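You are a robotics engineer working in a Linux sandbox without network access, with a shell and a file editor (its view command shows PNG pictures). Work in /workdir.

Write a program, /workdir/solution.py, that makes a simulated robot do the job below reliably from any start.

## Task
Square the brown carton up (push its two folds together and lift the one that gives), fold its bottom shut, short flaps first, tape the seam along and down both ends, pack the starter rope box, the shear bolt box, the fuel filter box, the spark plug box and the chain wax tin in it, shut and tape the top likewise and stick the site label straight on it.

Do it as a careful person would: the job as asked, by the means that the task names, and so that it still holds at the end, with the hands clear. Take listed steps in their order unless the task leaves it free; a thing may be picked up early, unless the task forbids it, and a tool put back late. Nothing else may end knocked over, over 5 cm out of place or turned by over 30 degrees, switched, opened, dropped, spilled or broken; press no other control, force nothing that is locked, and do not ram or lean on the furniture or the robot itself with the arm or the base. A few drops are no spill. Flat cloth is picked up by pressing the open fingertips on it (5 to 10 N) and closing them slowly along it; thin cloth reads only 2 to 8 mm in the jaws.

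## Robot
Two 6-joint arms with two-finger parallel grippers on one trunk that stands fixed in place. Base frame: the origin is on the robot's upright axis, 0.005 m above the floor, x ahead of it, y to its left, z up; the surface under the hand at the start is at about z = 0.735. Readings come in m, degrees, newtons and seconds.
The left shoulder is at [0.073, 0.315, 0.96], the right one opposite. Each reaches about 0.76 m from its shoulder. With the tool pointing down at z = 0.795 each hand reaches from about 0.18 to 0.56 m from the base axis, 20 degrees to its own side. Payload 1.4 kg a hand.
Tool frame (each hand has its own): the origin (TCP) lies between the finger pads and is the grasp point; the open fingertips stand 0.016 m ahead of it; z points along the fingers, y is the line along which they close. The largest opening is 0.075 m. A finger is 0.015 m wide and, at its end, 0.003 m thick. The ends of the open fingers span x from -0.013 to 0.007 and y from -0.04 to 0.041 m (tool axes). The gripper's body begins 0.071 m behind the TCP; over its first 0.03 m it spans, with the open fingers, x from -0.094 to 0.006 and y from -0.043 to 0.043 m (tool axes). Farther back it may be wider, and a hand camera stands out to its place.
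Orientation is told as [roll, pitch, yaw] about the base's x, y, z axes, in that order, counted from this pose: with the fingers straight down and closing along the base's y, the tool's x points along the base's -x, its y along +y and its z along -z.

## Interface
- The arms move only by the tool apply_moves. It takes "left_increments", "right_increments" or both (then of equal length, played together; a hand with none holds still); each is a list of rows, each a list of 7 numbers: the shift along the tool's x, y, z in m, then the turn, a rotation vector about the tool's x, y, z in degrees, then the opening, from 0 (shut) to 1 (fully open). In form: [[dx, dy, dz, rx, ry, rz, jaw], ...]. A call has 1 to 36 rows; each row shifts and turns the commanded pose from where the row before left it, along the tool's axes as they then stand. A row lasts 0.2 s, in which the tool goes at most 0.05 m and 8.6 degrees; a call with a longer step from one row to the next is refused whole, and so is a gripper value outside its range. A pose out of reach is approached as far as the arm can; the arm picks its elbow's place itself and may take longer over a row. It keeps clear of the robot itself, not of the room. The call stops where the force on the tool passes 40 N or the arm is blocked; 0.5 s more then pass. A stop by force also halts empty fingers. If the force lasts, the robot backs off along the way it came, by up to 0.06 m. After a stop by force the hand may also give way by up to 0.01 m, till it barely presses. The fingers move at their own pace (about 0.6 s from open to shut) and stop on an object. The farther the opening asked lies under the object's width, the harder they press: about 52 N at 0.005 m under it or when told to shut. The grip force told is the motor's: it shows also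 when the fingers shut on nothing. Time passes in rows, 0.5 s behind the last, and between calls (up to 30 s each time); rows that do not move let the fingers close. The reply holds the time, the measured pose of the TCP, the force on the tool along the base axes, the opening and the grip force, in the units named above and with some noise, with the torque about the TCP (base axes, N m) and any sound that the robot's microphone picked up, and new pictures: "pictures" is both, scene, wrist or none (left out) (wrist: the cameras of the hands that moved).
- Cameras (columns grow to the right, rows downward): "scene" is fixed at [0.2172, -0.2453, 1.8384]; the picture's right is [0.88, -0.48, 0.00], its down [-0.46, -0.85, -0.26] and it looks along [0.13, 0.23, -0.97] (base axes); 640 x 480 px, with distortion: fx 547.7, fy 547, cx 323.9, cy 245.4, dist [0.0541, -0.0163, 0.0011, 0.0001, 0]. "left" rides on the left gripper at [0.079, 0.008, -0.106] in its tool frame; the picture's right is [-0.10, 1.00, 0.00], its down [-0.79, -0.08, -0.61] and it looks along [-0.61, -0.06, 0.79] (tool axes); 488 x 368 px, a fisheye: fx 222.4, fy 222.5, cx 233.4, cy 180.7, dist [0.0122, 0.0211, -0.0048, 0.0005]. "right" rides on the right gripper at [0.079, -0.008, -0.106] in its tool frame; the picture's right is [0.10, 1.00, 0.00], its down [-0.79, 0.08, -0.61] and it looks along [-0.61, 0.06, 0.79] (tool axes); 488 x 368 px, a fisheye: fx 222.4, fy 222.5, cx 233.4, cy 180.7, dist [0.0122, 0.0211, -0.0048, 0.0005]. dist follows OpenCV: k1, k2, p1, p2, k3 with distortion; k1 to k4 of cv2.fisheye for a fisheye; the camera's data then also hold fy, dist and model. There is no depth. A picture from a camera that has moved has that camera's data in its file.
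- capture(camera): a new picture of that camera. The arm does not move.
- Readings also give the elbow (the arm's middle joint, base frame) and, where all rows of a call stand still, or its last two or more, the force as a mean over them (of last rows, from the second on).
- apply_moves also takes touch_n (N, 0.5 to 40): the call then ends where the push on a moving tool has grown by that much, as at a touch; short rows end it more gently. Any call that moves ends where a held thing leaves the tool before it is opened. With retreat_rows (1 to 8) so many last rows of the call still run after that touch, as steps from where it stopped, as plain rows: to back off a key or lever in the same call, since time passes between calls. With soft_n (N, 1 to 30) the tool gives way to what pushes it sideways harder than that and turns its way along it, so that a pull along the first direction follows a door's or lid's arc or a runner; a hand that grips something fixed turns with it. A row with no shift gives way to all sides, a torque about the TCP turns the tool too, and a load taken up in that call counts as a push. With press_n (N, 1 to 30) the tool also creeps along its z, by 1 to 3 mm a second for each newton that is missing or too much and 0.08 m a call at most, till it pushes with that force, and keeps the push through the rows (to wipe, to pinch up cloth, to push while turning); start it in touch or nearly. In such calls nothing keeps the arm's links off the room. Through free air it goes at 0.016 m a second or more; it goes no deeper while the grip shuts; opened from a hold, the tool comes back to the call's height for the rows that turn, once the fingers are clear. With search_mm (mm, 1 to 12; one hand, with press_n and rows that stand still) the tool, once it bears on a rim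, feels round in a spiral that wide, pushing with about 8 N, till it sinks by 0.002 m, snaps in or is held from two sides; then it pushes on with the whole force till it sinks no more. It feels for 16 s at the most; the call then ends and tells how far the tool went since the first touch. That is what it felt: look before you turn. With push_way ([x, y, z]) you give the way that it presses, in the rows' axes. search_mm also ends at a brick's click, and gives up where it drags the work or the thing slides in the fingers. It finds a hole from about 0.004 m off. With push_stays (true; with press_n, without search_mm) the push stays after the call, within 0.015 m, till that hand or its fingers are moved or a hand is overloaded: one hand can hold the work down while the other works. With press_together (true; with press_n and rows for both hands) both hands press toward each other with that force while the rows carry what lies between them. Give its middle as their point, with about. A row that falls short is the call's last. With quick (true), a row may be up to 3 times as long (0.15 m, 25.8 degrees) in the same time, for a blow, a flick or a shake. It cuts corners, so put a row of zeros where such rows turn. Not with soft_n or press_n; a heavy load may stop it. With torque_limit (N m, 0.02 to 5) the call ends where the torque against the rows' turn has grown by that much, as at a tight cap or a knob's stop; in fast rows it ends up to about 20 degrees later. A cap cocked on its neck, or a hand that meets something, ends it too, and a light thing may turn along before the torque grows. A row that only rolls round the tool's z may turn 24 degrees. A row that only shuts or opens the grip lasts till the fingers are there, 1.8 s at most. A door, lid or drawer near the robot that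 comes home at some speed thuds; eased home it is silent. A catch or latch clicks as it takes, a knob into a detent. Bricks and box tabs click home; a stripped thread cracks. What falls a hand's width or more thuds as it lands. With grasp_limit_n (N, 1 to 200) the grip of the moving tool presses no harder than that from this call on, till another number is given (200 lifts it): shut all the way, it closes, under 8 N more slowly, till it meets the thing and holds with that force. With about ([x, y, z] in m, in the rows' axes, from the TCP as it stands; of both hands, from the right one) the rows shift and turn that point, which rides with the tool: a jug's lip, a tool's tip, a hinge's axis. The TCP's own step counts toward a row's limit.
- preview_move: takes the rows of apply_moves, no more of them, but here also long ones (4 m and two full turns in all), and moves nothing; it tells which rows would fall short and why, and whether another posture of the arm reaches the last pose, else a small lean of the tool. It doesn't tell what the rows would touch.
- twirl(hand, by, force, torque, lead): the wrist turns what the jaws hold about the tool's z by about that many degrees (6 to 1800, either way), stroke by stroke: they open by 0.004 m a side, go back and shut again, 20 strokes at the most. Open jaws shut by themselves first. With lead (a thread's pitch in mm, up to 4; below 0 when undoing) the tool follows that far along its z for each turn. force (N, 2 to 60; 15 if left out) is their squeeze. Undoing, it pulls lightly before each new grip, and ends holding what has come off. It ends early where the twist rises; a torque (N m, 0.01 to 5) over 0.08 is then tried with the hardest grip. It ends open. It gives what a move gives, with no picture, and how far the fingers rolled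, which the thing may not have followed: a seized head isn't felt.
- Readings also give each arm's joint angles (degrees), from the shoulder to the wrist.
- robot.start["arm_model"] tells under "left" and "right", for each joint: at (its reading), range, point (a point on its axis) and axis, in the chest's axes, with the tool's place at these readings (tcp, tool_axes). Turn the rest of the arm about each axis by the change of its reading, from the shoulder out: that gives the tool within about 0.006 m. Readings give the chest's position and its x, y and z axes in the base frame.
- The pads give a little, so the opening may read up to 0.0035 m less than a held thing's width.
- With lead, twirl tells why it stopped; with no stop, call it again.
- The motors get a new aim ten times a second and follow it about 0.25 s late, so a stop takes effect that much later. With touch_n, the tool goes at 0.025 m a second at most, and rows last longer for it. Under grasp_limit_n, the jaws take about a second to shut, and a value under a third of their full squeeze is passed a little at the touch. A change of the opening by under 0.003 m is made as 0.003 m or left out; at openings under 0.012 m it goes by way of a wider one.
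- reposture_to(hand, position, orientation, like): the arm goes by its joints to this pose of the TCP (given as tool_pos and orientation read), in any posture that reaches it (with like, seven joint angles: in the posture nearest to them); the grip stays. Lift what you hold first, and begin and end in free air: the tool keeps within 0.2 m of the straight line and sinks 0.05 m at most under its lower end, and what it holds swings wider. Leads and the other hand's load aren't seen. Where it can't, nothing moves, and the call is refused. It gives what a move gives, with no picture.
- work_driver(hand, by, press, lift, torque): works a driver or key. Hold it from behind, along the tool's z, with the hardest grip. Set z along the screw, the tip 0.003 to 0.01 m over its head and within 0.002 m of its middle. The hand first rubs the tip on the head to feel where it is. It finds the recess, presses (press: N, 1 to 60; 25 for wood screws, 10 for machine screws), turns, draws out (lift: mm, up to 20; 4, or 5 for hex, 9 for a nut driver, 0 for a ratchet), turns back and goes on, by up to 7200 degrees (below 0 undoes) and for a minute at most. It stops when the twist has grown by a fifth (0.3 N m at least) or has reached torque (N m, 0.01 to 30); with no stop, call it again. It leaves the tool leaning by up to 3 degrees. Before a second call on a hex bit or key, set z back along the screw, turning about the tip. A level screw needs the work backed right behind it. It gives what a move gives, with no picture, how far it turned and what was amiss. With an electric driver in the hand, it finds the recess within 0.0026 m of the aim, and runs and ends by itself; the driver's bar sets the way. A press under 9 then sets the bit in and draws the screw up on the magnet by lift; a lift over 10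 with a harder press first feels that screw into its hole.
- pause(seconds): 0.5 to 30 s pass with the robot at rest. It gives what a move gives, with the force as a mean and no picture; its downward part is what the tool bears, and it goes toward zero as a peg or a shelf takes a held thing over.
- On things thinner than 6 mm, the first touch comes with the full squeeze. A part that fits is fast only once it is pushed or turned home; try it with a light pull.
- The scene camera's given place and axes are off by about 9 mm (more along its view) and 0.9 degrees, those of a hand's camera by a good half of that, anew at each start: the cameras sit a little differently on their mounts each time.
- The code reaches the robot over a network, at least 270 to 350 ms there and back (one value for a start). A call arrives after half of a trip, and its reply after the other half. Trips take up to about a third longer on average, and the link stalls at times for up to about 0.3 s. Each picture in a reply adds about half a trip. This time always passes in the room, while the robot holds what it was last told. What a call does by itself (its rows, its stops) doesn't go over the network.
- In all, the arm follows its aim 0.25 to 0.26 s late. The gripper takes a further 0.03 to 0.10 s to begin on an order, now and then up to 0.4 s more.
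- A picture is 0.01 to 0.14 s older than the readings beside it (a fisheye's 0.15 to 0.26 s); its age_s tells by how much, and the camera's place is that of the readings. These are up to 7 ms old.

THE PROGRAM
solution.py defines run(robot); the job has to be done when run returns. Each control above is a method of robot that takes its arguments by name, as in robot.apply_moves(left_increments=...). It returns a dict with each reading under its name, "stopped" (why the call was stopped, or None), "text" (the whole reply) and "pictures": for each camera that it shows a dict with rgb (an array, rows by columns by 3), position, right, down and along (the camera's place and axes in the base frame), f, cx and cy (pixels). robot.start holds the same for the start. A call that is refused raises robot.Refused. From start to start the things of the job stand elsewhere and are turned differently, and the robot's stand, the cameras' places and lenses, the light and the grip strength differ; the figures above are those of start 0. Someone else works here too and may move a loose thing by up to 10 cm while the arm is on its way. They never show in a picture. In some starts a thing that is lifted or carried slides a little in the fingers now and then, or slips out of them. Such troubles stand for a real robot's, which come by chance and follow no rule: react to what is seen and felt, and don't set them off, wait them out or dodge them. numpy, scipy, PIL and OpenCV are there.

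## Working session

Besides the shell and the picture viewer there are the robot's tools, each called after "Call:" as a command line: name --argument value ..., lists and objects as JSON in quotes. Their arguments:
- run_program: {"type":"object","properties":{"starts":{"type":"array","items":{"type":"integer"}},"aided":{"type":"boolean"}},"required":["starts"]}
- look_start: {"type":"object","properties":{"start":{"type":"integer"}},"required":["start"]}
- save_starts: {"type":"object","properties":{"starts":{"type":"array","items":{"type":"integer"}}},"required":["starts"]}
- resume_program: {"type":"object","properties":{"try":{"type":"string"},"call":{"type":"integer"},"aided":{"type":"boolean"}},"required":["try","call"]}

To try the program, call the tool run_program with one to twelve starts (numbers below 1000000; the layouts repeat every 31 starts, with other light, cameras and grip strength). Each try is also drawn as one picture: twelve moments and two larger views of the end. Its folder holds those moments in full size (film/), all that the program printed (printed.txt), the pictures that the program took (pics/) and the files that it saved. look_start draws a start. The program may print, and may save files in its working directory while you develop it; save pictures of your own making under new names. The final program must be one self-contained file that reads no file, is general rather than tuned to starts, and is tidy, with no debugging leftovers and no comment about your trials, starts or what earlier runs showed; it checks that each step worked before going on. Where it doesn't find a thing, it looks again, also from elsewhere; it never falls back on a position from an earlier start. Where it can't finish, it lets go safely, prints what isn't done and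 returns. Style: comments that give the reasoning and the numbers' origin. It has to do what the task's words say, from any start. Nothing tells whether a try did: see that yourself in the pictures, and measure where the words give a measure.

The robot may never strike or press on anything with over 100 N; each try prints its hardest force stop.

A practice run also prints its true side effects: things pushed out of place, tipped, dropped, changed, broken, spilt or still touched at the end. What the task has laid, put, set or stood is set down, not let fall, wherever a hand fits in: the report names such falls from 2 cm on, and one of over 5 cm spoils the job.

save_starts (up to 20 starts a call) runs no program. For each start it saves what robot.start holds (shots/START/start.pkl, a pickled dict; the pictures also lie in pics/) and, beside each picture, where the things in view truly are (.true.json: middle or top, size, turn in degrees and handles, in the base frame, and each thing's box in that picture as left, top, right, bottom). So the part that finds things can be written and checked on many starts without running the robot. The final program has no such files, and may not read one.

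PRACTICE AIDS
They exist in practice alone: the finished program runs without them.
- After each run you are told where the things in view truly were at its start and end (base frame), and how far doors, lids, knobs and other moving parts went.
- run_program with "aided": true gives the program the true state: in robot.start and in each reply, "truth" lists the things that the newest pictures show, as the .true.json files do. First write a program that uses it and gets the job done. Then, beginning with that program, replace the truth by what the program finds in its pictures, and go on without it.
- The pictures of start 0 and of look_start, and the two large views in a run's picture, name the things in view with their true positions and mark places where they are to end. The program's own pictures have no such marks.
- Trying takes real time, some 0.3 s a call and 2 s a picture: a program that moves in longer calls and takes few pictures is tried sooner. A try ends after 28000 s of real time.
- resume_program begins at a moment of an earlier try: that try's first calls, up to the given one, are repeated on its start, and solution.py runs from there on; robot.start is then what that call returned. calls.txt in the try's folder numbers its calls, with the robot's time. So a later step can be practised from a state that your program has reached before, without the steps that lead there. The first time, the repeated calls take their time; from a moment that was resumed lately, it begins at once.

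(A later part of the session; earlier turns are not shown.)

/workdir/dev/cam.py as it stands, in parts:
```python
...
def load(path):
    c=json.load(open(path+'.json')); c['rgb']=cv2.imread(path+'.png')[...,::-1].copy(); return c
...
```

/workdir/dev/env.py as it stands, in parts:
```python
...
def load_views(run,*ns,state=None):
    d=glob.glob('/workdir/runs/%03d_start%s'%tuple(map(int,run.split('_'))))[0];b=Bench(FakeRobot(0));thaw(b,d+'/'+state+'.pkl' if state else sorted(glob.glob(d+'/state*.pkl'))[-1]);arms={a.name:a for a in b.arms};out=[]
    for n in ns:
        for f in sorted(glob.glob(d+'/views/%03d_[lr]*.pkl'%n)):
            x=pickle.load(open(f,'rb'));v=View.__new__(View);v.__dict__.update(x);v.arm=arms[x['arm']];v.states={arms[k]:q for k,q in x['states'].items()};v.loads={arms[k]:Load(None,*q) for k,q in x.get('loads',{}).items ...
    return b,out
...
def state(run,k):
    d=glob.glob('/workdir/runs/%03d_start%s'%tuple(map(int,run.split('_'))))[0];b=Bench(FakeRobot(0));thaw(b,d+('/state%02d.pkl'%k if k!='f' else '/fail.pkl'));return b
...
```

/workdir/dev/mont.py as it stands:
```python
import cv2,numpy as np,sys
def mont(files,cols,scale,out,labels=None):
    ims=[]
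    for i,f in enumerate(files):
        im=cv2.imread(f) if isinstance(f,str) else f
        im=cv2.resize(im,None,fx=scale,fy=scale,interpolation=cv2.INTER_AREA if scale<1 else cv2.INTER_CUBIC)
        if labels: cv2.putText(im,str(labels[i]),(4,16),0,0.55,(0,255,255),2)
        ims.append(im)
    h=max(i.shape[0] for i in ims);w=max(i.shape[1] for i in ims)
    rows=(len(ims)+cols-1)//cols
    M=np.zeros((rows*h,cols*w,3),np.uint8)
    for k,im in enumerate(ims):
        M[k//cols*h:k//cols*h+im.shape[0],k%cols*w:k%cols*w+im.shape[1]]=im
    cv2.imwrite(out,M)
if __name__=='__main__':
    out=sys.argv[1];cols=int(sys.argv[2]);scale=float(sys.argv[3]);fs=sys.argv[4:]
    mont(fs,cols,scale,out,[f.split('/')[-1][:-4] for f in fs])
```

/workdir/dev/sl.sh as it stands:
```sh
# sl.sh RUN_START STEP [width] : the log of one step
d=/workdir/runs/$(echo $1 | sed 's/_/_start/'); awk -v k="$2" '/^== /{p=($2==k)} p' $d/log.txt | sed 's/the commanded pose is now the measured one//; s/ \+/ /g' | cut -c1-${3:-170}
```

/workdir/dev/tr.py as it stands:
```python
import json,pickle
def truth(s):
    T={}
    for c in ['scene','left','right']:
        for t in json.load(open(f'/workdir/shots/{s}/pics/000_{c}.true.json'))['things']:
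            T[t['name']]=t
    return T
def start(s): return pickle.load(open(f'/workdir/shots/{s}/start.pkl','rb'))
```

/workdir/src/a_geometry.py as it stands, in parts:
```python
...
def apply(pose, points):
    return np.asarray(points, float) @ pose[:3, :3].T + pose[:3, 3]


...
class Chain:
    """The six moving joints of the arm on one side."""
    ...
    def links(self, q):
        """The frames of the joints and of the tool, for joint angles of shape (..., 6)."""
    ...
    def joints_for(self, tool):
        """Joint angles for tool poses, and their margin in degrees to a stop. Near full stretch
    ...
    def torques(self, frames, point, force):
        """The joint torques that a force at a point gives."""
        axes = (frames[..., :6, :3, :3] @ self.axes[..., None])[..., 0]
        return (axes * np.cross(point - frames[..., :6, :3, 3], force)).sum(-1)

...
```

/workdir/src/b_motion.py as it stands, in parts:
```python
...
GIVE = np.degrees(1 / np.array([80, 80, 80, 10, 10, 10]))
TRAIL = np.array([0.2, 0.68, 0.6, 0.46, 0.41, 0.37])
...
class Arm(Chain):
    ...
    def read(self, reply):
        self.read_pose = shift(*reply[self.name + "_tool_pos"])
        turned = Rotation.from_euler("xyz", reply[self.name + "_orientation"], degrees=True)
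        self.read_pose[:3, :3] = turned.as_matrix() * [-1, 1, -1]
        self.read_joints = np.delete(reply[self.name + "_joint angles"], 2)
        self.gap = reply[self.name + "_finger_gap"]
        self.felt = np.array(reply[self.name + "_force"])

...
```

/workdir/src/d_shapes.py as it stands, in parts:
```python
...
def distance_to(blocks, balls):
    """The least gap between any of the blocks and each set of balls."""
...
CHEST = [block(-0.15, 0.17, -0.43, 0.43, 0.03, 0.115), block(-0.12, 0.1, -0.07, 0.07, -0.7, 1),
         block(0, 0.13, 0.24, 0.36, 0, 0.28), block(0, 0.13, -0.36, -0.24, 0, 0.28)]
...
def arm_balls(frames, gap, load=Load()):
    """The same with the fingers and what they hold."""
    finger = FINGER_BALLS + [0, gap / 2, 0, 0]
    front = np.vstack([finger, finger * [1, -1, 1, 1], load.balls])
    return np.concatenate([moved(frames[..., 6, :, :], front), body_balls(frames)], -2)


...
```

View /workdir/v/a.png

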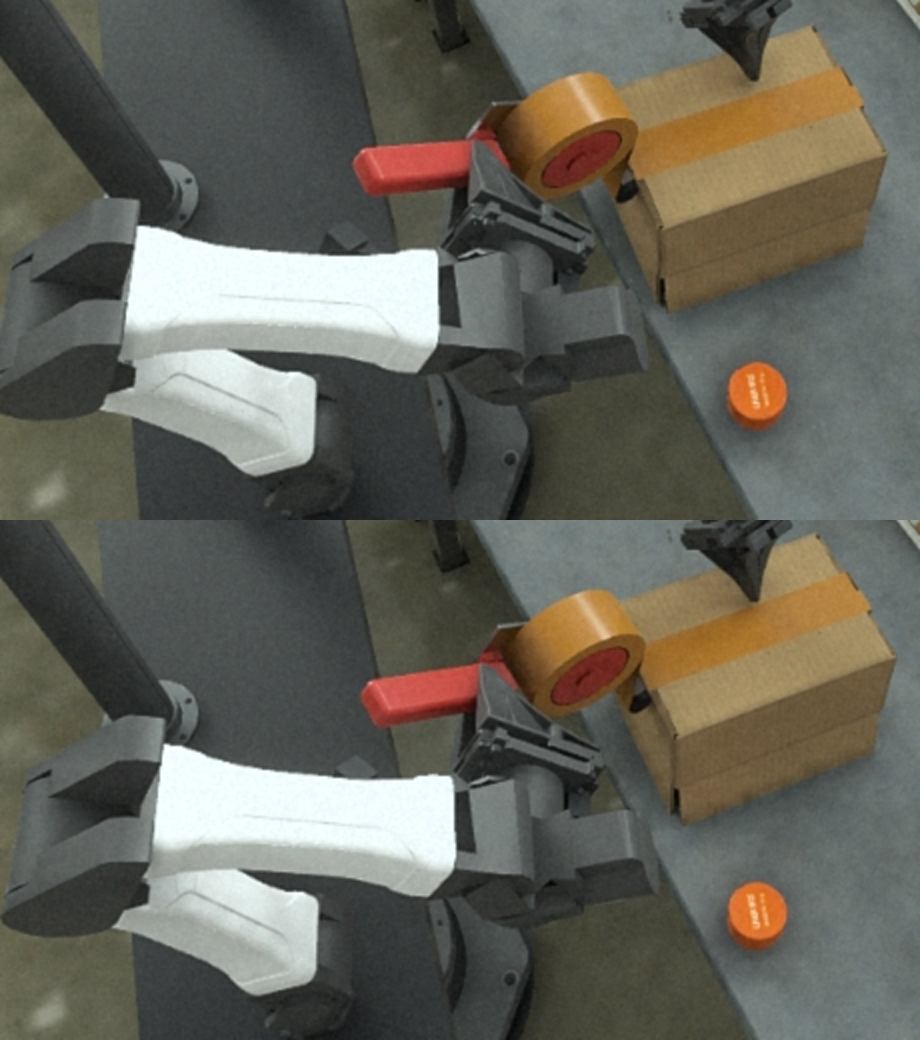

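```bash
cd /workdir && sed -n 1,110p src/g_bench.py; sed -n 75,170p src/a_geometry.py
```

```text
# ---------------------------------------------------------------- looking and finding ways

AMPLE = 0.015  # more clearance than this is no better: a hand gets within about 5 mm of its aim
Choice = namedtuple("Choice", "score room option")


def clearance(arm, path, blocks):
    frames = arm.links(arm.joints_for(np.array([aim.pose for aim in path]))[0])
    return distance_to(blocks, arm_balls(frames, arm.gap, arm.load)).min()


def room(arm, path, blocks, load=None):
    """The least clearance along a path of aims; a degree from a joint's stop counts as 1.5 mm.
    Only the fingers and what they hold may touch the table."""
    q, margin = arm.joints_for(np.array([aim.pose for aim in path]))
    if margin.min() < 0:
        return -1.0
    frames = arm.links(q)
    gap = max(arm.gap if aim.gap is None else aim.gap for aim in path)
    spare = min(0.0015 * margin.min(), (body_balls(frames) @ [0, 0, 1, -1]).min() + 0.005,
                distance_to(blocks, arm_balls(frames, gap, load or arm.load)).min())
    # For a push the hand is sent farther than it gets, and the robot refuses that near its chest.
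    sent = [at + GIVE * arm.torques(links, apply(aim.pose, aim.at), aim.force)
            for at, links, aim in zip(q, frames, path) if spare > 0 and norm(aim.force) > 6]
    return min(spare, distance_to(CHEST, body_balls(arm.links(sent))).min()) if sent else spare


def rate(options, room_for):
    """Of (cost, option) pairs, the one with the most room beyond its cost."""
    chosen = Choice(-1.0, -1.0, None)
    for cost, option in sorted(options, key=lambda pair: pair[0]):
        if AMPLE - cost <= chosen.score:
            break
        spare = min(room_for(option), AMPLE)
        if spare > 0 and spare - cost > chosen.score:
            chosen = Choice(spare - cost, spare, option)
    return chosen


def needed(option, what):
    if option is None:
        raise Failed(f"there is no room to {what}")
    return option


def choose(options, room_for, what):
    return needed(rate(options, room_for).option, what)


def best_path(arm, options, blocks, load=None):
    return rate(options, lambda path: room(arm, path, blocks, load)).option


def best_room(arm, options, blocks, load=None):
    return rate(options, lambda path: room(arm, path, blocks, load)).room


def choose_path(arm, options, blocks, what):
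    return needed(best_path(arm, options, blocks), what)


def swept_by(arm, path, load=None):
    return [each for aim in path for each in
            arm_blocks(arm.links(arm.joints_for(aim.pose)[0]), aim.gap or 0, load or arm.load)]


def carried(change, path):
    """A path that has gone along with a thing's change of pose."""
    return [aim._replace(pose=change @ aim.pose, force=change[:3, :3] @ aim.force) for aim in path]


class Bench(Rig):
    """The robot at its table, with all that lies on it."""

    def __init__(self, robot):
        super().__init__(robot)
        self.table = None
        self.leaflet = Thing("leaflet", "white", LEAFLET_SHEET, LEAFLET_BOXES, range(-30, 31, 10))
        self.carton = Carton()
        self.gun = Gun()
        self.label = Thing("label", "white", LABEL_SHEET, FEEDER_BOXES, range(-60, 61, 10),
                           FEEDER_HEIGHT)
        self.label_place = None  # on the carton's top, once it is laid
        self.goods = [Good(name, *looks) for name, looks in GOODS.items()]
        self.things = [self.leaflet, self.carton, self.gun, self.label, *self.goods]
        self.loose = [*self.goods, self.gun]
        for thing in self.things:  # the leaflet stands behind them all
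            thing.neighbours = [other for other in self.things[1:] if other is not thing]
        self.dice = np.random.default_rng(0)

    def obstacles(self, *but):
        return CHEST + [each for thing in self.things if thing not in but for each in thing.blocks()]

    def fixtures(self):
        """What has to stay where it is."""
        return self.obstacles(self.carton, *self.loose)

    def other(self, arm):
        return self.arms[arm is self.left]

    def other_arm(self, arm, aim=None):
        """The other arm, where it is or at an aim, with the distance that the robot keeps from it."""
        return [(at, half + 0.015) for at, half in swept_by(self.other(arm), [aim or self.other(arm).aim])]

    def on_table(self, points):
        """How far points are inside the table's rim."""
        inside = np.asarray(points)[..., :2] - self.table[:2, 3]
        return (TABLE_HALF - np.abs(inside @ self.table[:2, :2])).min(-1)
    return np.r_[step[:3, 3], Rotation.from_matrix(step[:3, :3]).as_rotvec(degrees=True)]


def between(a, b, share):
    return a @ nudge(change_of(a, b) * share)


def placed(x, y, z, yaw):
    return shift(x, y, z) @ turn(Z, yaw)


def yaw_of(pose):
    return np.degrees(np.arctan2(pose[..., 1, 0], pose[..., 0, 0]))


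def upright(pose):
    """The pose on the table under one that is nearly level."""
    return placed(*pose[:2, 3], 0, yaw_of(pose))


def apply(pose, points):
    return np.asarray(points, float) @ pose[:3, :3].T + pose[:3, 3]


# ---------------------------------------------------------------- the arms' kinematics

# Sizes and ranges are those of robot.start["arm_model"]. Its third joint never moves and is left
# out; the forearm is cranked against the elbow's reading.
SIDES = {"left": 1, "right": -1}
UPPER_ARM, FOREARM, WRIST_LINK, CRANK = 0.264, 0.2522, 0.0738, 13.76
WRIST_TO_TCP = np.array([0.044, 0.0, 0.1664])
JOINT_LOW = np.array([-148, -88, 2, -88, 2, -118])
JOINT_HIGH = np.array([173, 118, 175, 88, 178, 118])
TIP = 0.016  # the fingertips stand this far ahead of the TCP
OPENING = 0.075


class Chain:
    """The six moving joints of the arm on one side."""

    def __init__(self, side, table_height=0.0):
        self.side = side
        self.axes = np.array([-side * Z, Y, Y, Y, -side * X, -side * Z])
        self.shoulder = shift(0.06, 0.3 * side, 0.96 - table_height)

    def links(self, q):
        """The frames of the joints and of the tool, for joint angles of shape (..., 6)."""
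        q = np.moveaxis(np.asarray(q, float), -1, 0)
        steps = [self.shoulder @ turn(Z, -self.side * q[0]),
                 shift(0.02) @ turn(Y, q[1]),
                 shift(z=UPPER_ARM) @ turn(Y, q[2] - CRANK),
                 shift(z=FOREARM) @ turn(Y, q[3] + CRANK),
                 shift(z=WRIST_LINK) @ turn(X, -self.side * (q[4] - 90)),
                 turn(Z, -self.side * q[5]),
                 shift(*WRIST_TO_TCP)]
        return np.stack(list(itertools.accumulate(steps, np.matmul)), -3)

    def joints_for(self, tool):
        """Joint angles for tool poses, and their margin in degrees to a stop. Near full stretch
        the readings are poor; there 2.5 mm count as a degree."""
        tool = inv(self.shoulder) @ tool
        wrist = tool[..., :3, 3] - tool[..., :3, :3] @ WRIST_TO_TCP
        swing = np.degrees(np.arctan2(wrist[..., 1], wrist[..., 0]))
        local = turn(Z, -swing) @ tool
        slope = np.degrees(np.arctan2(local[..., 0, 2], local[..., 2, 2])) % 360
        bend = np.degrees(np.arcsin(np.clip(-local[..., 1, 2], -1, 1)))
        roll = np.degrees(np.arctan2(local[..., 1, 0], local[..., 1, 1]))
        out = norm(wrist[..., :2]) - 0.02 - WRIST_LINK * sin(slope)
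        up = wrist[..., 2] - WRIST_LINK * cos(slope)
        span = np.hypot(out, up)
        elbow = (span ** 2 - UPPER_ARM ** 2 - FOREARM ** 2) / (2 * UPPER_ARM * FOREARM)
        elbow = np.degrees(np.arccos(np.clip(elbow, -1, 1)))
        lift = np.degrees(np.arctan2(out, up)
                          - np.arctan2(FOREARM * sin(elbow), UPPER_ARM + FOREARM * cos(elbow)))
        q = np.stack([-self.side * swing, lift, elbow + CRANK, slope - lift - elbow - CRANK,
                      90 - self.side * bend, -self.side * roll], -1)
        margin = np.minimum(q - JOINT_LOW, JOINT_HIGH - q).min(-1)
        return q, np.minimum(margin, (UPPER_ARM + FOREARM - span) * 400)

    def torques(self, frames, point, force):
        """The joint torques that a force at a point gives."""
        axes = (frames[..., :6, :3, :3] @ self.axes[..., None])[..., 0]
        return (axes * np.cross(point - frames[..., :6, :3, 3], force)).sum(-1)

    def own_weight(self, frames):
        """Joint torques from the links' weights (estimated from their sizes), at their middles."""
        ends = frames[:, :3, 3]
        middles = np.vstack([(ends[1:5] + ends[2:6]) / 2, apply(frames[5], [0.015, 0, 0.075])])
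        weights = np.array([12.7, 9.8, 4.4, 3.9, 6.9])
        return np.tril(self.torques(frames, middles[:, None], -weights[:, None, None] * Z), 1).sum(0)


def hand(point, yaw=0.0, pitch=0.0, lean=0.0):
    """The tool pose with the fingertips at a point. From straight down, the fingers are swung to
    the left by lean, forward by pitch, and the whole is turned about the upright by yaw."""
    return placed(*point, yaw) @ turn(Y, -pitch) @ turn(X, lean) @ turn(Y, 180) @ shift(z=-TIP)
```

```bash
cd /workdir && sed -n 70,140p dev/env.py; head -c 600 runs/138_start64/calls.txt; ls runs/138_start64
```

```text
    Thing.refit=lambda *a,**k:True;Thing.best_fit=lambda *a:Fit(0,1,1,1);gauge=lambda *a:None;coloured=lambda *a:-1;seam_is_covered=lambda *a:True;fit=lambda *a:Fit(np.zeros(4),1,999,0)
    return b
def load_views(run,*ns,state=None):
    d=glob.glob('/workdir/runs/%03d_start%s'%tuple(map(int,run.split('_'))))[0];b=Bench(FakeRobot(0));thaw(b,d+'/'+state+'.pkl' if state else sorted(glob.glob(d+'/state*.pkl'))[-1]);arms={a.name:a for a in b.arms};out=[]
    for n in ns:
        for f in sorted(glob.glob(d+'/views/%03d_[lr]*.pkl'%n)):
            x=pickle.load(open(f,'rb'));v=View.__new__(View);v.__dict__.update(x);v.arm=arms[x['arm']];v.states={arms[k]:q for k,q in x['states'].items()};v.loads={arms[k]:Load(None,*q) for k,q in x.get('loads',{}).items()};v.place();out.append(v)
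    return b,out
def topview(b,extra=(),k=330):
    im=np.full((int(.95*k),int(1.6*k),3),40,np.uint8)
    def px(P): P=np.asarray(P);return np.int32(np.c_[(.85-P[:,1])*k,(.95-P[:,0])*k])
    def hull(bl): return cv2.convexHull(px(apply(bl[0],np.array(list(itertools.product((-1,1),repeat=3)))*bl[1])))
    if b.table is not None: cv2.fillPoly(im,[px(apply(b.table,TABLE_TOP[0]))],(110,110,110))
    C=dict(white=(230,230,230),card=(100,150,190),gun=(60,60,220),blue=(255,80,0),red=(0,0,255),green=(0,200,0),yellow=(0,230,230),orange=(0,130,255))
    for t in b.things:
        for bl in t.blocks(): cv2.fillPoly(im,[hull(bl)],C[t.colour])
    for bl in list(extra)+CHEST: cv2.polylines(im,[hull(bl)],True,(255,0,255),1)
    return im
def state(run,k):
    d=glob.glob('/workdir/runs/%03d_start%s'%tuple(map(int,run.split('_'))))[0];b=Bench(FakeRobot(0));thaw(b,d+('/state%02d.pkl'%k if k!='f' else '/fail.pkl'));return b
def watch(b):
    "dry bench that prints the least distance between the arms in two-handed moves"
    m=b.move
    def mv(paths,speed=.12,**k):
        if speed<.2 and max(map(len,paths.values()))>1:
            P={a:paths.get(a,[a.aim]) for a in b.arms};n=max(map(len,P.values()));d=[]
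            for i in range(n):
                l,r=(P[a][min(i,len(P[a])-1)] for a in b.arms);A,B=(arm_balls(a.links(a.joints_for(x.pose)[0]),x.gap or 0,a.load) for a,x in zip(b.arms,(l,r)))
                d.append((norm(A[:,None,:3]-B[:,:3])-A[:,3:]-B[:,3]).min())
            if min(d)<.005: print('   arms apart',np.round(np.array(d)*1e3).astype(int))
        return m(paths,speed,**k)
    b.move=mv;return b
def TRUE(*a): return ""
class G: n=0;seen={};truth={}
def INSIDE(*a): return ""
def apart(b,l,r,ld=Load(),who=False):
    A,B=(arm_balls(a.links(a.joints_for(x.pose)[0]),x.gap or 0,L) for a,x,L in zip(b.arms,(l,r),(Load(),ld)));D=norm(A[:,None,:3]-B[:,:3])-A[:,3:]-B[:,3]
    i,j=np.unravel_index(D.argmin(),D.shape)
    return (int(D.min()*1e3),A[i,3],B[j,3]) if who else int(D.min()*1e3)
def scene_px(p,P):
    R=np.array([p['right'],p['down'],p['along']]);q=(np.asarray(P,float)-p['position'])@R.T;u=q[...,:2]/q[...,2:];r=np.minimum((u**2).sum(-1,keepdims=True),1)
    return u*(1+p['dist'][0]*r+p['dist'][1]*r*r)*[p['f'],p['fy']]+[p['cx'],p['cy']]
def scene_overlay(s,b):
    p=start(s)['pictures']['scene'];im=np.ascontiguousarray(p['rgb'][...,::-1]);z=(.96-b.left.shoulder[2,3])*Z
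    for F in (apply(b.table,TABLE_TOP),apply(b.leaflet.pose,LEAFLET_SHEET)): cv2.polylines(im,[np.int32(scene_px(p,rims(F)[0]+z))],True,(255,0,255),2)
    return im
def sent(a,x):
    q=a.joints_for(x.pose)[0];return x._replace(pose=a.links(q+GIVE*a.torques(a.links(q),apply(x.pose,x.at),x.force))[-1])
1 3.3 s apply_moves
2 4.3 s apply_moves
3 7.4 s apply_moves
4 8.4 s apply_moves
5 12.9 s apply_moves
6 13.9 s apply_moves
7 17.5 s apply_moves
8 18.5 s apply_moves
9 22.4 s apply_moves
10 23.4 s apply_moves
11 28.1 s apply_moves
12 29.1 s apply_moves
13 34.0 s apply_moves
14 35.0 s apply_moves
15 38.5 s apply_moves
16 39.5 s apply_moves
17 45.0 s apply_moves
18 46.1 s apply_moves
19 70.0 s apply_moves
20 71.0 s apply_moves
21 73.4 s apply_moves
22 75.8 s apply_moves
23 76.8 s apply_moves
24 78.6 s apply_moves
25 82.0 s apply_moves
26 84.4 s apply_moves
27 86.8 s apply_moves
28 87.8 s apply_movcalls.txt
fail.pkl
film
film.png
log.txt
pics
printed.txt
solution.py
state05.pkl
views
```

```bash
cd /workdir && cat > /tmp/t1.py <<'E'
exec(open('/workdir/dev/env.py').read())
b=state('138_64','f');a=b.right
print('read',a.read_joints,'\naim ',a.motor_aim,'\nzero',a.zero_error)
print('cmd ',Chain(a.side).joints_for(a.command))
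for q in (a.joints,a.joints_for(a.aim.pose)[0]):
    B=arm_balls(a.links(q),a.gap,a.load)
    d=distance_to(CHEST,B[:,None]);i=d.argsort()[:3];print(d[i],B[i],i,len(B))
    print('cam',B[B[:,3]==.026], 'lowest',B[(B[:,2]-B[:,3]).argmin()])
print(a.shoulder[:3,3], b.table[:2,3])
for n in (156,159,161,163):
    _,V=load_views('138_64',n,state='state05');print(n,[x for k,x in V[0].states.items() if k.name=='right'])
E
python3 /tmp/t1.py
```

```text
read [-11.8 -21.4 138.6  50.8  15.6  41.1] 
aim  [-11.978 -20.964 138.556  43.369  16.63   40.045] 
zero [ 0.392  0.115 -0.467  4.272  0.309 -0.969]
cmd  (array([-12.146, -20.561, 138.652,  42.222,  15.811,  39.365]), np.float64(13.810710482402953))
[0.08  0.081 0.087] [[ 0.157 -0.244  0.382  0.026]
 [ 0.208 -0.219  0.289  0.001]
 [ 0.171 -0.223  0.356  0.001]] [232  95 176] 246
cam [[ 0.157 -0.244  0.382  0.026]] lowest [ 0.389 -0.15   0.149  0.001]
[0.072 0.077 0.079] [[ 0.162 -0.237  0.372  0.026]
 [ 0.206 -0.221  0.273  0.001]
 [ 0.174 -0.218  0.343  0.001]] [232  95 176] 246
cam [[ 0.162 -0.237  0.372  0.026]] lowest [ 0.374 -0.169  0.112  0.001]
[ 0.074 -0.301  0.214] [0.659 0.17 ]
156 [(array([ -4.186, -26.202, 132.969,  35.218,  28.492,  75.406]), 0.0219)]
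159 [(array([-11.484, -21.648, 133.834,  60.081,  20.351,  43.49 ]), 0.0219)]
161 [(array([-12.066, -23.155, 136.861,  57.677,  18.28 ,  42.688]), 0.0219)]
163 [(array([-11.645, -21.236, 139.101,  51.454,  16.291,  41.388]), 0.0219)]
```

```bash
cd /workdir && cat > /tmp/t1.py <<'E'
exec(open('/workdir/dev/env.py').read())
b=state('138_64','f');a=b.right
print('true',a.joints,'\naim ',a.joints_for(a.aim.pose)[0]);q=a.joints
print('motor torque',(Chain(a.side).joints_for(a.command)[0]-a.read_joints)/GIVE)
F=a.links(q);p=apply(F[-1],a.aim.at);J=np.array([a.torques(F,p,e) for e in np.eye(3)]).T
print(J, p)
C=J.T@np.diag(np.radians(GIVE))@J;print('compliance mm/N\n',C*1e3,np.linalg.eigh(C*1e3))
tau=(Chain(a.side).joints_for(a.command)[0]-a.read_joints)/GIVE;W=1/(TRAIL/GIVE)
print('force',np.linalg.lstsq(J*W[:,None],-tau*W,rcond=None)[0])
print(a.aim.force)
E
python3 /tmp/t1.py
```

```text
true [-11.253 -21.02  138.633  55.725  16.6    40.419] 
aim  [-11.136 -20.008 140.059  55.606  22.738  42.24 ]
motor torque [-0.483  1.172  0.072 -1.497  0.037 -0.303]
[[-0.177  0.304 -0.002]
 [-0.047  0.011 -0.244]
 [-0.287  0.059 -0.343]
 [-0.232  0.047 -0.097]
 [-0.003 -0.175 -0.232]
 [-0.092 -0.    -0.075]] [ 0.379 -0.124  0.167]
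compliance mm/N
 [[ 7.667 -1.913  4.401]
 [-1.913  4.466  3.307]
 [ 4.401  3.307  9.123]] EighResult(eigenvalues=array([ 0.529,  7.642, 13.085]), eigenvectors=array([[-0.506, -0.636, -0.583],
       [-0.686,  0.707, -0.175],
       [ 0.523,  0.311, -0.794]]))
force [-8.356 -4.184  3.655]
[4.965 0.588 0.   ]
```

```bash
cd /workdir && cat > /tmp/t1.py <<'E'
exec(open('/workdir/dev/env.py').read())
ims=[]
for n in (156,159,161,165):
    im=pickle.load(open('/workdir/runs/138_start64/views/%03d_left.pkl'%n,'rb'))['rgb'][::-1,::-1,::-1]
    ims.append(cv2.resize(np.ascontiguousarray(im[90:260,398:488]),None,fx=4,fy=4,interpolation=cv2.INTER_CUBIC))
A=np.hstack(ims)
im=pickle.load(open('/workdir/runs/138_start64/views/115_right.pkl','rb'))['rgb'][::-1,::-1,::-1]
B=cv2.resize(np.ascontiguousarray(im[60:300,4:484]),None,fx=3,fy=3,interpolation=cv2.INTER_CUBIC)
cv2.imwrite('/workdir/v/a.png',np.vstack([A,B]))
E
python3 /tmp/t1.py; ls v | head -80 | tr '\n' ' '
```

```text
a.png b.png lay0.png lay1.png m1.png m2.png sign.png 
```

View /workdir/v/a.png

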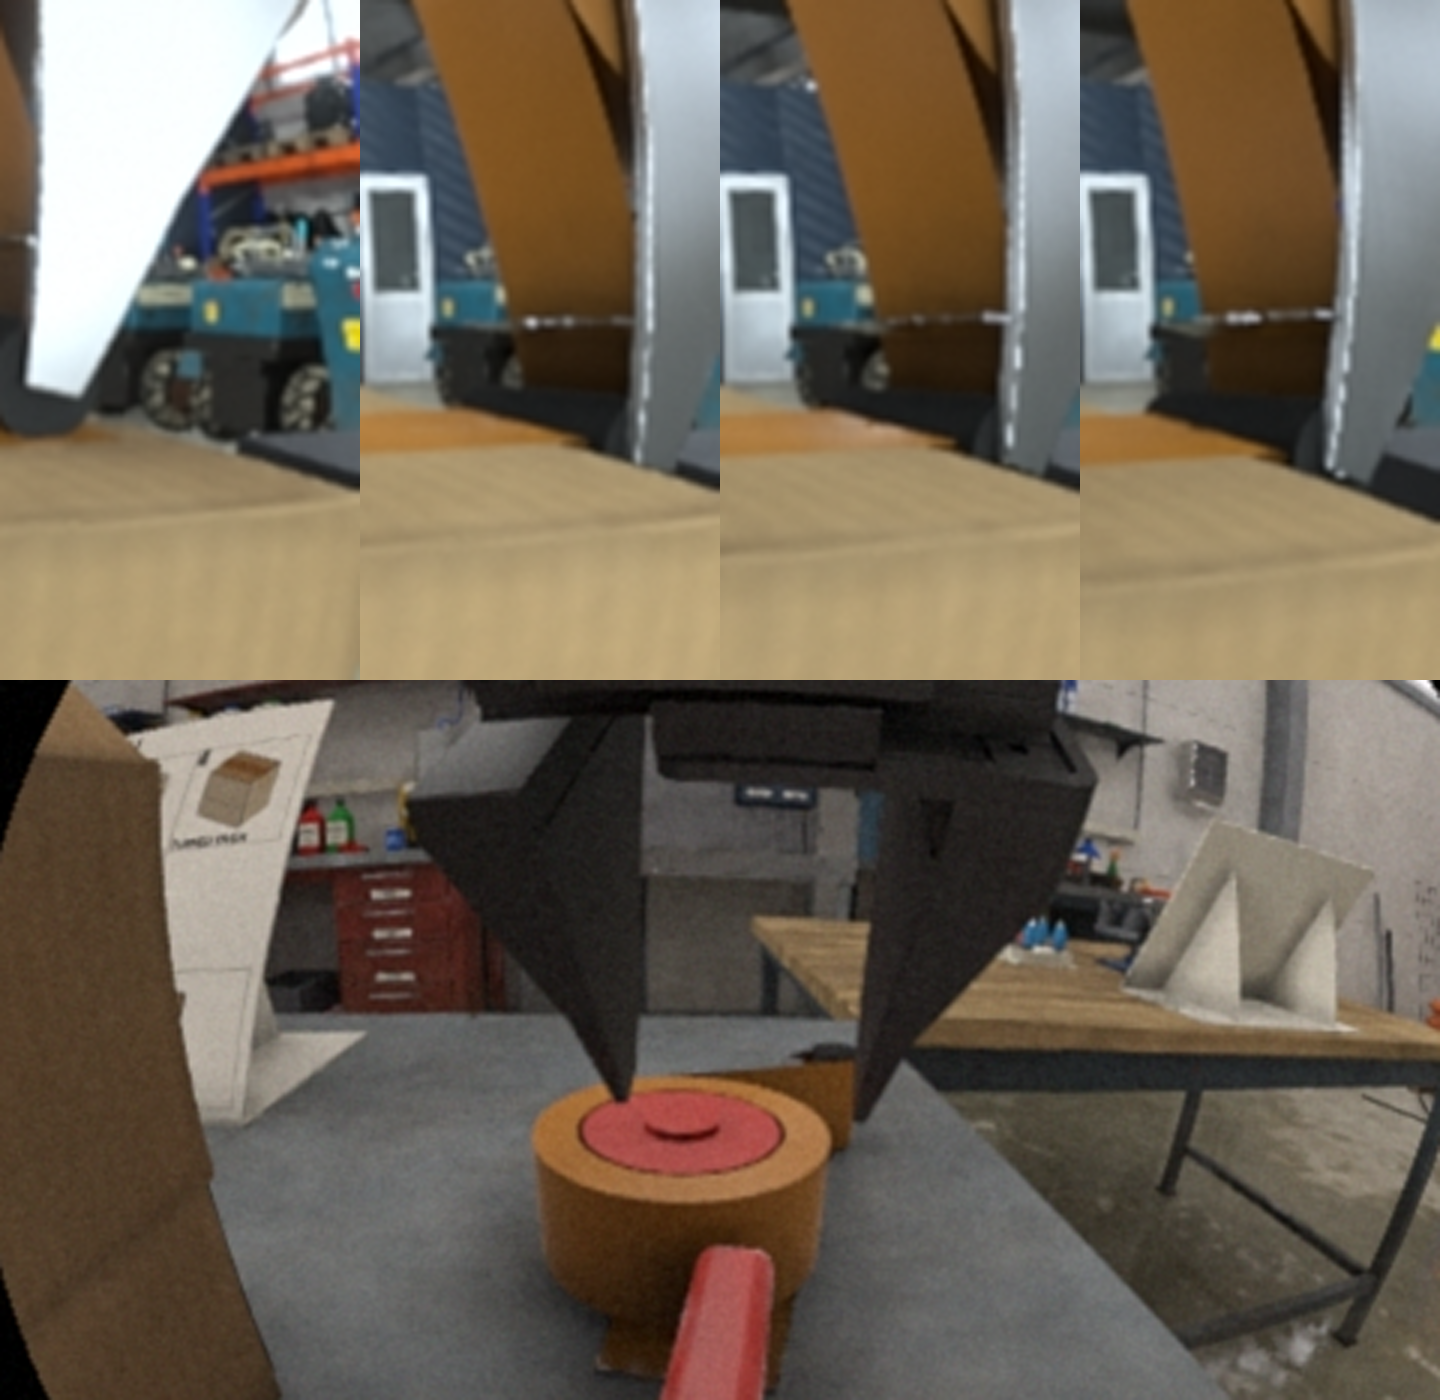

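```bash
cd /workdir && sh dev/sl.sh 137_70 5 150 | grep -v "^ spot\|cut\|away" | head -60; sh dev/sl.sh 137_68 15 150 | head -24;  sh dev/sl.sh 137_68 5 150 | head -16; sh dev/sl.sh 133_53 15 150 | head -18
```

```text
== 5 tape the bottom #110 t=392 cpu=59
 fit #112 tape gun [ 0.606 -0.448] [-16] m0.79 596 d[ 3 -1 1] 
 take tape gun |r e[-3 1 0] 1d F[-1 1 1] g21
 fit #118 carton [ 0.418 -0.122] [180 87 54 96 67 105] m0.83 999 d[0 0 0] bbf=52 fbf=52 lbf=97 lw=87 rbf=95 brown=[0.426, -0.046] 180
 gauge #119 tape gun [4.652 2.992 4.254] 0.6726 316.5 [0.989 2.189 0.737]
 shut (12, 43, 8) |l e[-5 -9 1] 2d F[ 0 0 20] g35 bbf=90 fbf=90 lbf=97 rbf=96 brown=[0.42, -0.048] 178
 start 0 False |r e[5 2 2] 1d F[ 2 1 -4] g21 =96 brown=[0.42, -0.048] 178
 far_wall 0 False |r e[-1 2 -2] 1d F[ 5 -1 -1] g21 =96 brown=[0.42, -0.048] 178
 onto_top 0 False |r e[-5 1 -2] 1d F[ 2 -1 4] g21 =96 brown=[0.42, -0.048] 178
 first_part 0 False |r e[4 1 3] 1d F[-5 1 -6] g21 =99 brown=[0.42, -0.048] 178
 along 2 True |r e[ 4 -5 0] 1d F[2 1 7] g21 95 brown=[0.421, -0.049] 179
 to_edge 0 False |r e[ 7 4 14] 3d F[ 0 -1 -4] g21 96 brown=[0.421, -0.047] 178
 round_edge 0 False |r e[-8 0 -4] 2d F[-2 0 -3] g21 96 brown=[0.421, -0.047] 178
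 near_wall 0 False |r e[0 0 7] 1d F[-5 0 -2] g21 96 brown=[0.421, -0.046] 179
 tab_end 0 False |r e[1 0 8] 1d F[-4 0 -2] g21 96 brown=[0.421, -0.046] 179
 fit #136 carton [ 0.412 -0.13 ] [-180 87 54 96 55 105] m0.89 536 d[-6 -8 0] bbf=53 fbf=53 lbf=98 lw=91 rbf=95 brown=[0.42, -0.053] 180
 FAILED #136 the tape has not run from end to end in one piece
 fit #141 carton [ 0.422 -0.128] [180 88 58 96 55 107] m0.83 1097 d[10 2 0] bbf=53 fbf=53 lbf=98 lw=91 rbf=95 brown=[0.42, -0.053] 180
 gauge #142 tape gun [0.084 0.559 0.169] 0.7201 296.6 [0.932 2.041 0.7 ]
 shut (12, 43, 8) |l e[-8 -7 1] 2d F[-1 0 21] g34 bbf=90 fbf=90 lbf=97 rbf=95 brown=[0.417, -0.052] 179
 start 0 False |r e[6 2 1] 1d F[ 8 0 -3] g21 95 brown=[0.418, -0.052] 179
 far_wall 0 False |r e[-4 0 -2] 1d F[-1 1 -5] g21 95 brown=[0.418, -0.052] 179
 onto_top 0 False |r e[-2 4 -1] 1d F[ 4 -2 6] g21 95 brown=[0.418, -0.052] 179
 first_part 0 False |r e[4 1 1] 0d F[-6 2 -9] g21 95 brown=[0.418, -0.052] 179
 along 1 True |r e[1 0 1] 0d F[2 0 7] g21 95 brown=[0.418, -0.052] 179
 to_edge 0 False |r e[ 5 3 13] 2d F[ 0 -2 -3] g21 95 brown=[0.418, -0.053] 179
 round_edge 1 False |r e[-8 -2 -5] 2d F[-2 -1 -2] g21 95 brown=[0.418, -0.052] 179
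 near_wall 0 False |r e[ 2 -4 4] 1d F[-5 -1 -1] g21 95 brown=[0.418, -0.052] 180
 tab_end 0 False |r e[ 0 -2 0] 1d F[-5 -3 -1] g21 95 brown=[0.418, -0.052] 180
 fit #159 carton [ 0.416 -0.14 ] [183 88 53 96 55 107] m0.90 512 d[ -5 -11 3] bbf=53 fbf=53 lbf=98 lw=90 rbf=95 brown=[0.418, -0.062] -176
 FAILED #159 the tape has not run from end to end in one piece
 fit #164 carton [ 0.421 -0.138] [-176 89 56 96 54 109] m0.86 1135 d[5 2 1] bbf=53 fbf=53 lbf=98 lw=90 rbf=95 brown=[0.418, -0.062] -176
 gauge #165 tape gun [-2.165 -4.337 -1.878] 0.7628 270.7 [0.898 2.011 0.707]
 shut (15, 43, 11) |l e[-5 -7 2] 2d F[ 0 0 21] g35 bbf=90 fbf=90 lbf=97 rbf=95 brown=[0.415, -0.063] -177
 start 1 False |r e[5 1 3] 1d F[ 5 2 -4] g21 5 brown=[0.415, -0.063] -177
 far_wall 1 False |r e[-2 -1 -3] 1d F[ 4 1 -2] g21 5 brown=[0.415, -0.063] -177
 onto_top 1 False |r e[-2 0 -1] 1d F[3 0 4] g21 5 brown=[0.415, -0.063] -177
 first_part 1 False |r e[6 1 4] 1d F[ 0 -1 -4] g21 5 brown=[0.415, -0.063] -177
 along 5 False |r e[ 2 -1 1] 1d F[1 2 5] g21 5 brown=[0.415, -0.063] -177
 to_edge 0 False |r e[ 5 -2 4] 1d F[ 0 1 -6] g21 5 brown=[0.415, -0.063] -177
 round_edge 1 False |r e[-4 -2 -4] 2d F[-3 2 -2] g21 5 brown=[0.415, -0.063] -177
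 near_wall 1 False |r e[-1 -1 3] 1d F[-5 -1 -2] g21 5 brown=[0.415, -0.063] -177
 fit #181 carton [ 0.416 -0.14 ] [-175 90 90 90 90 90] m0.69 600 d[-6 -3 1] bbf=90 fbf=90 lbf=97 lw=92 rbf=95 brown=[0.415, -0.064] -177
 seam [11 8 15 31 56 73 79 79 81 79 76]
== 15 tape the top #327 t=1102 cpu=93
 fit #329 tape gun [ 0.302 -0.524] [-5] m0.74 498 d[-4 1 0] 
 take tape gun |r e[ 2 2 -3] 0d F[-1 -1 2] g21
 fit #335 carton [ 0.453 -0.198] [-178 89 59 95 57 120] m0.81 1052 d[0 0 1] btf=52 ftf=52 lbf=89 ltf=95 lw=91 rtf=94 brown=[0.459, -0.122] 2
 gauge #336 tape gun [ 5.913 5.133 10.398] 0.5471 428.1 [1.596 2.012 0.892]
 shut (15, 43, 11) |l e[-5 -2 -1] 1d F[ 0 0 21] g34 btf=90 fbf=90 ftf=90 lbf=89 ltf=95 lw=91 brown=[0.459, -0.122] 2
 start 0 False |r e[12 6 2] 2d F[ 5 0 -5] g22 w=91 brown=[0.459, -0.122] 2
 far_wall 0 False |r e[-1 3 -7] 1d F[ 5 0 -2] g21 w=91 brown=[0.459, -0.122] 2
 onto_top 0 False |r e[-3 5 -5] 1d F[1 0 4] g21 w=91 brown=[0.459, -0.122] 2
 first_part 0 False |r e[8 4 9] 2d F[-5 1 -5] g21 w=91 brown=[0.459, -0.122] 2
 along 0 False |r e[-64 -26 -67] 17d F[ 2 0 -4] g21 94 brown=[0.474, -0.085] -15
 FAILED #343 the tape gun is held up
 fit #347 carton [ 0.442 -0.158] [-195 89 73 95 59 120] m0.69 897 d[-10 40 -18] btf=53 ftf=53 lbf=89 ltf=95 lw=91 rtf=94 brown=[0.474, -0.085] -15
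 FAILED #347 the carton is not where the hands expect it
 spot [ 0.46 -0.2 ] 0 0.01494 
 down |r e[0 1 0] 1d F[-1 1 -1] g21
 fit #353 tape gun [ 0.464 -0.527] [-54] m0.43 506 d[-5 -8 8] 
 fit #355 carton NO [ 0.471 -0.164] [165 89 73 95 56 118] m0.42 759 d[29 -6 0] bbf=90 btf=53 fbf=90 ftf=53 ltf=95 lw=91 rtf=94 brown=[0.474, -0.085] -
 fit #355 carton NO [ 0.471 -0.164] [165 89 73 95 56 118] m0.42 759 d[29 -6 0] bbf=90 btf=53 fbf=90 ftf=53 ltf=95 lw=91 rtf=94 brown=[0.474, -0.085] -
 fit #355 carton [ 0.722 -0.947] [-135 89 73 95 66 120] m0.74 295 d[ 280 -789 61] bbf=90 btf=53 fbf=90 ftf=53 ltf=95 lw=91 rtf=94 brown=[0.474, -0.085
 FAILED #355 the carton is not where the hands expect it
 spot [ 0.46 -0.2 ] 0 0.01475 
 FAILED #357 there is no room to carry the carton
 spot [ 0.46 -0.2 ] 0 0.01475 
== 5 tape the bottom #96 t=361 cpu=53
 fit #98 tape gun [ 0.299 -0.524] [-6] m0.73 574 d[3 1 1] 
 take tape gun |r e[-2 2 -1] 0d F[0 0 2] g21
 fit #104 carton [ 0.439 -0.172] [173 87 54 97 54 99] m0.84 1117 d[0 2 0] bbf=52 fbf=52 lbf=97 lw=87 rbf=95 brown=[0.458, -0.097] 173
 gauge #105 tape gun [6.103 5.768 7.639] 0.5272 319.1 [1.56 1.92 0.813]
 shut (12, 43, 8) |l e[-1 -2 2] 1d F[ 0 2 20] g34 bbf=90 fbf=90 lbf=97 rbf=95 brown=[0.454, -0.099] 170
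 start 0 False |r e[5 2 1] 1d F[ 7 -1 -3] g21 97 brown=[0.454, -0.099] 170
 far_wall 1 False |r e[-3 1 -4] 1d F[ 5 -1 -1] g21 99 brown=[0.448, -0.105] 166
 onto_top 1 False |r e[-4 3 -3] 2d F[ 3 -1 6] g21 02 brown=[0.448, -0.105] 166
 first_part 1 False |r e[3 3 3] 1d F[-4 2 -7] g21 02 brown=[0.447, -0.106] 166
 along 1 True |r e[ 6 -7 2] 2d F[ 2 -2 6] g21 00 brown=[0.447, -0.108] 166
 to_edge 0 False |r e[1 2 4] 1d F[ 0 0 -5] g21 00 brown=[0.447, -0.107] 166
 round_edge 1 False |r e[16 4 25] 5d F[0 0 0] g21 00 brown=[0.448, -0.105] 166
 round_edge 0 False |r e[-9 13 8] 2d F[-5 -1 1] g21 =100 brown=[0.449, -0.1] 166
 near_wall 0 False |r e[10 3 12] 3d F[-4 0 -1] g21 00 brown=[0.453, -0.101] 170
 tab_end 0 False |r e[ 0 -1 -2] 1d F[-6 0 -2] g21 00 brown=[0.453, -0.101] 170
== 15 tape the top #275 t=925 cpu=99
 fit #277 tape gun [ 0.487 -0.233] [18] m0.81 655 d[-1 -1 0] 
 take tape gun |r e[-3 -2 -2] 0d F[-2 -1 2] g21
 fit #284 carton [ 0.455 -0.021] [-159 89 60 95 58 111] m0.82 957 d[3 0 0] btf=52 ftf=52 lbf=89 ltf=94 lw=90 rtf=95 brown=[0.433, 0.051] 20
 gauge #285 tape gun [0.323 2.263 3.101] 0.7066 234.8 [1.224 2.15 0.964]
 shut (18, 48, 14) |l e[-3 -4 -2] 1d F[-1 1 19] g41 btf=90 fbf=90 ftf=90 lbf=89 ltf=96 lw=90 brown=[0.433, 0.051] 20
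 start 1 False |r e[5 1 2] 2d F[ 8 1 -2] g21 w=90 brown=[0.433, 0.051] 20
 far_wall 1 False |r e[-3 -2 -8] 1d F[ 8 2 -3] g21 w=90 brown=[0.433, 0.051] 20
 onto_top 1 False |r e[-8 -2 -6] 1d F[0 0 1] g21 w=90 brown=[0.433, 0.051] 20
 first_part 1 False |r e[2 1 2] 1d F[-5 -2 -5] g21 w=90 brown=[0.433, 0.051] 20
 along 2 True |r e[ 7 -4 1] 2d F[2 1 5] g21 f=95 brown=[0.433, 0.051] 20
 to_edge 0 False |r e[ 1 -1 3] 1d F[ 1 1 -6] g21 f=95 brown=[0.433, 0.051] 20
 round_edge 0 False |r e[-6 -2 -4] 1d F[ 0 -3 -4] g21 f=95 brown=[0.433, 0.051] 20
 near_wall 1 False |r e[0 0 3] 1d F[-4 -2 0] g21 f=95 brown=[0.433, 0.051] 20
 tab_end 1 True |r e[0 0 2] 1d F[-7 -2 -2] g21 f=95 brown=[0.433, 0.051] 20
 cut 0 True |r e[-7 13 16] 4d F[-9 -3 0] g21 f=95 brown=[0.433, 0.051] 20
 away 0 False |r e[-4 -4 -3] 1d F[ 0 2 -6] g21 f=95 brown=[0.433, 0.051] 20
 fit #302 carton [ 0.453 -0.021] [-159 90 90 90 90 90] m0.83 747 d[-2 1 0] btf=90 ftf=90 ltf=96 lw=90 rtf=95 brown=[0.433, 0.051] 20
```

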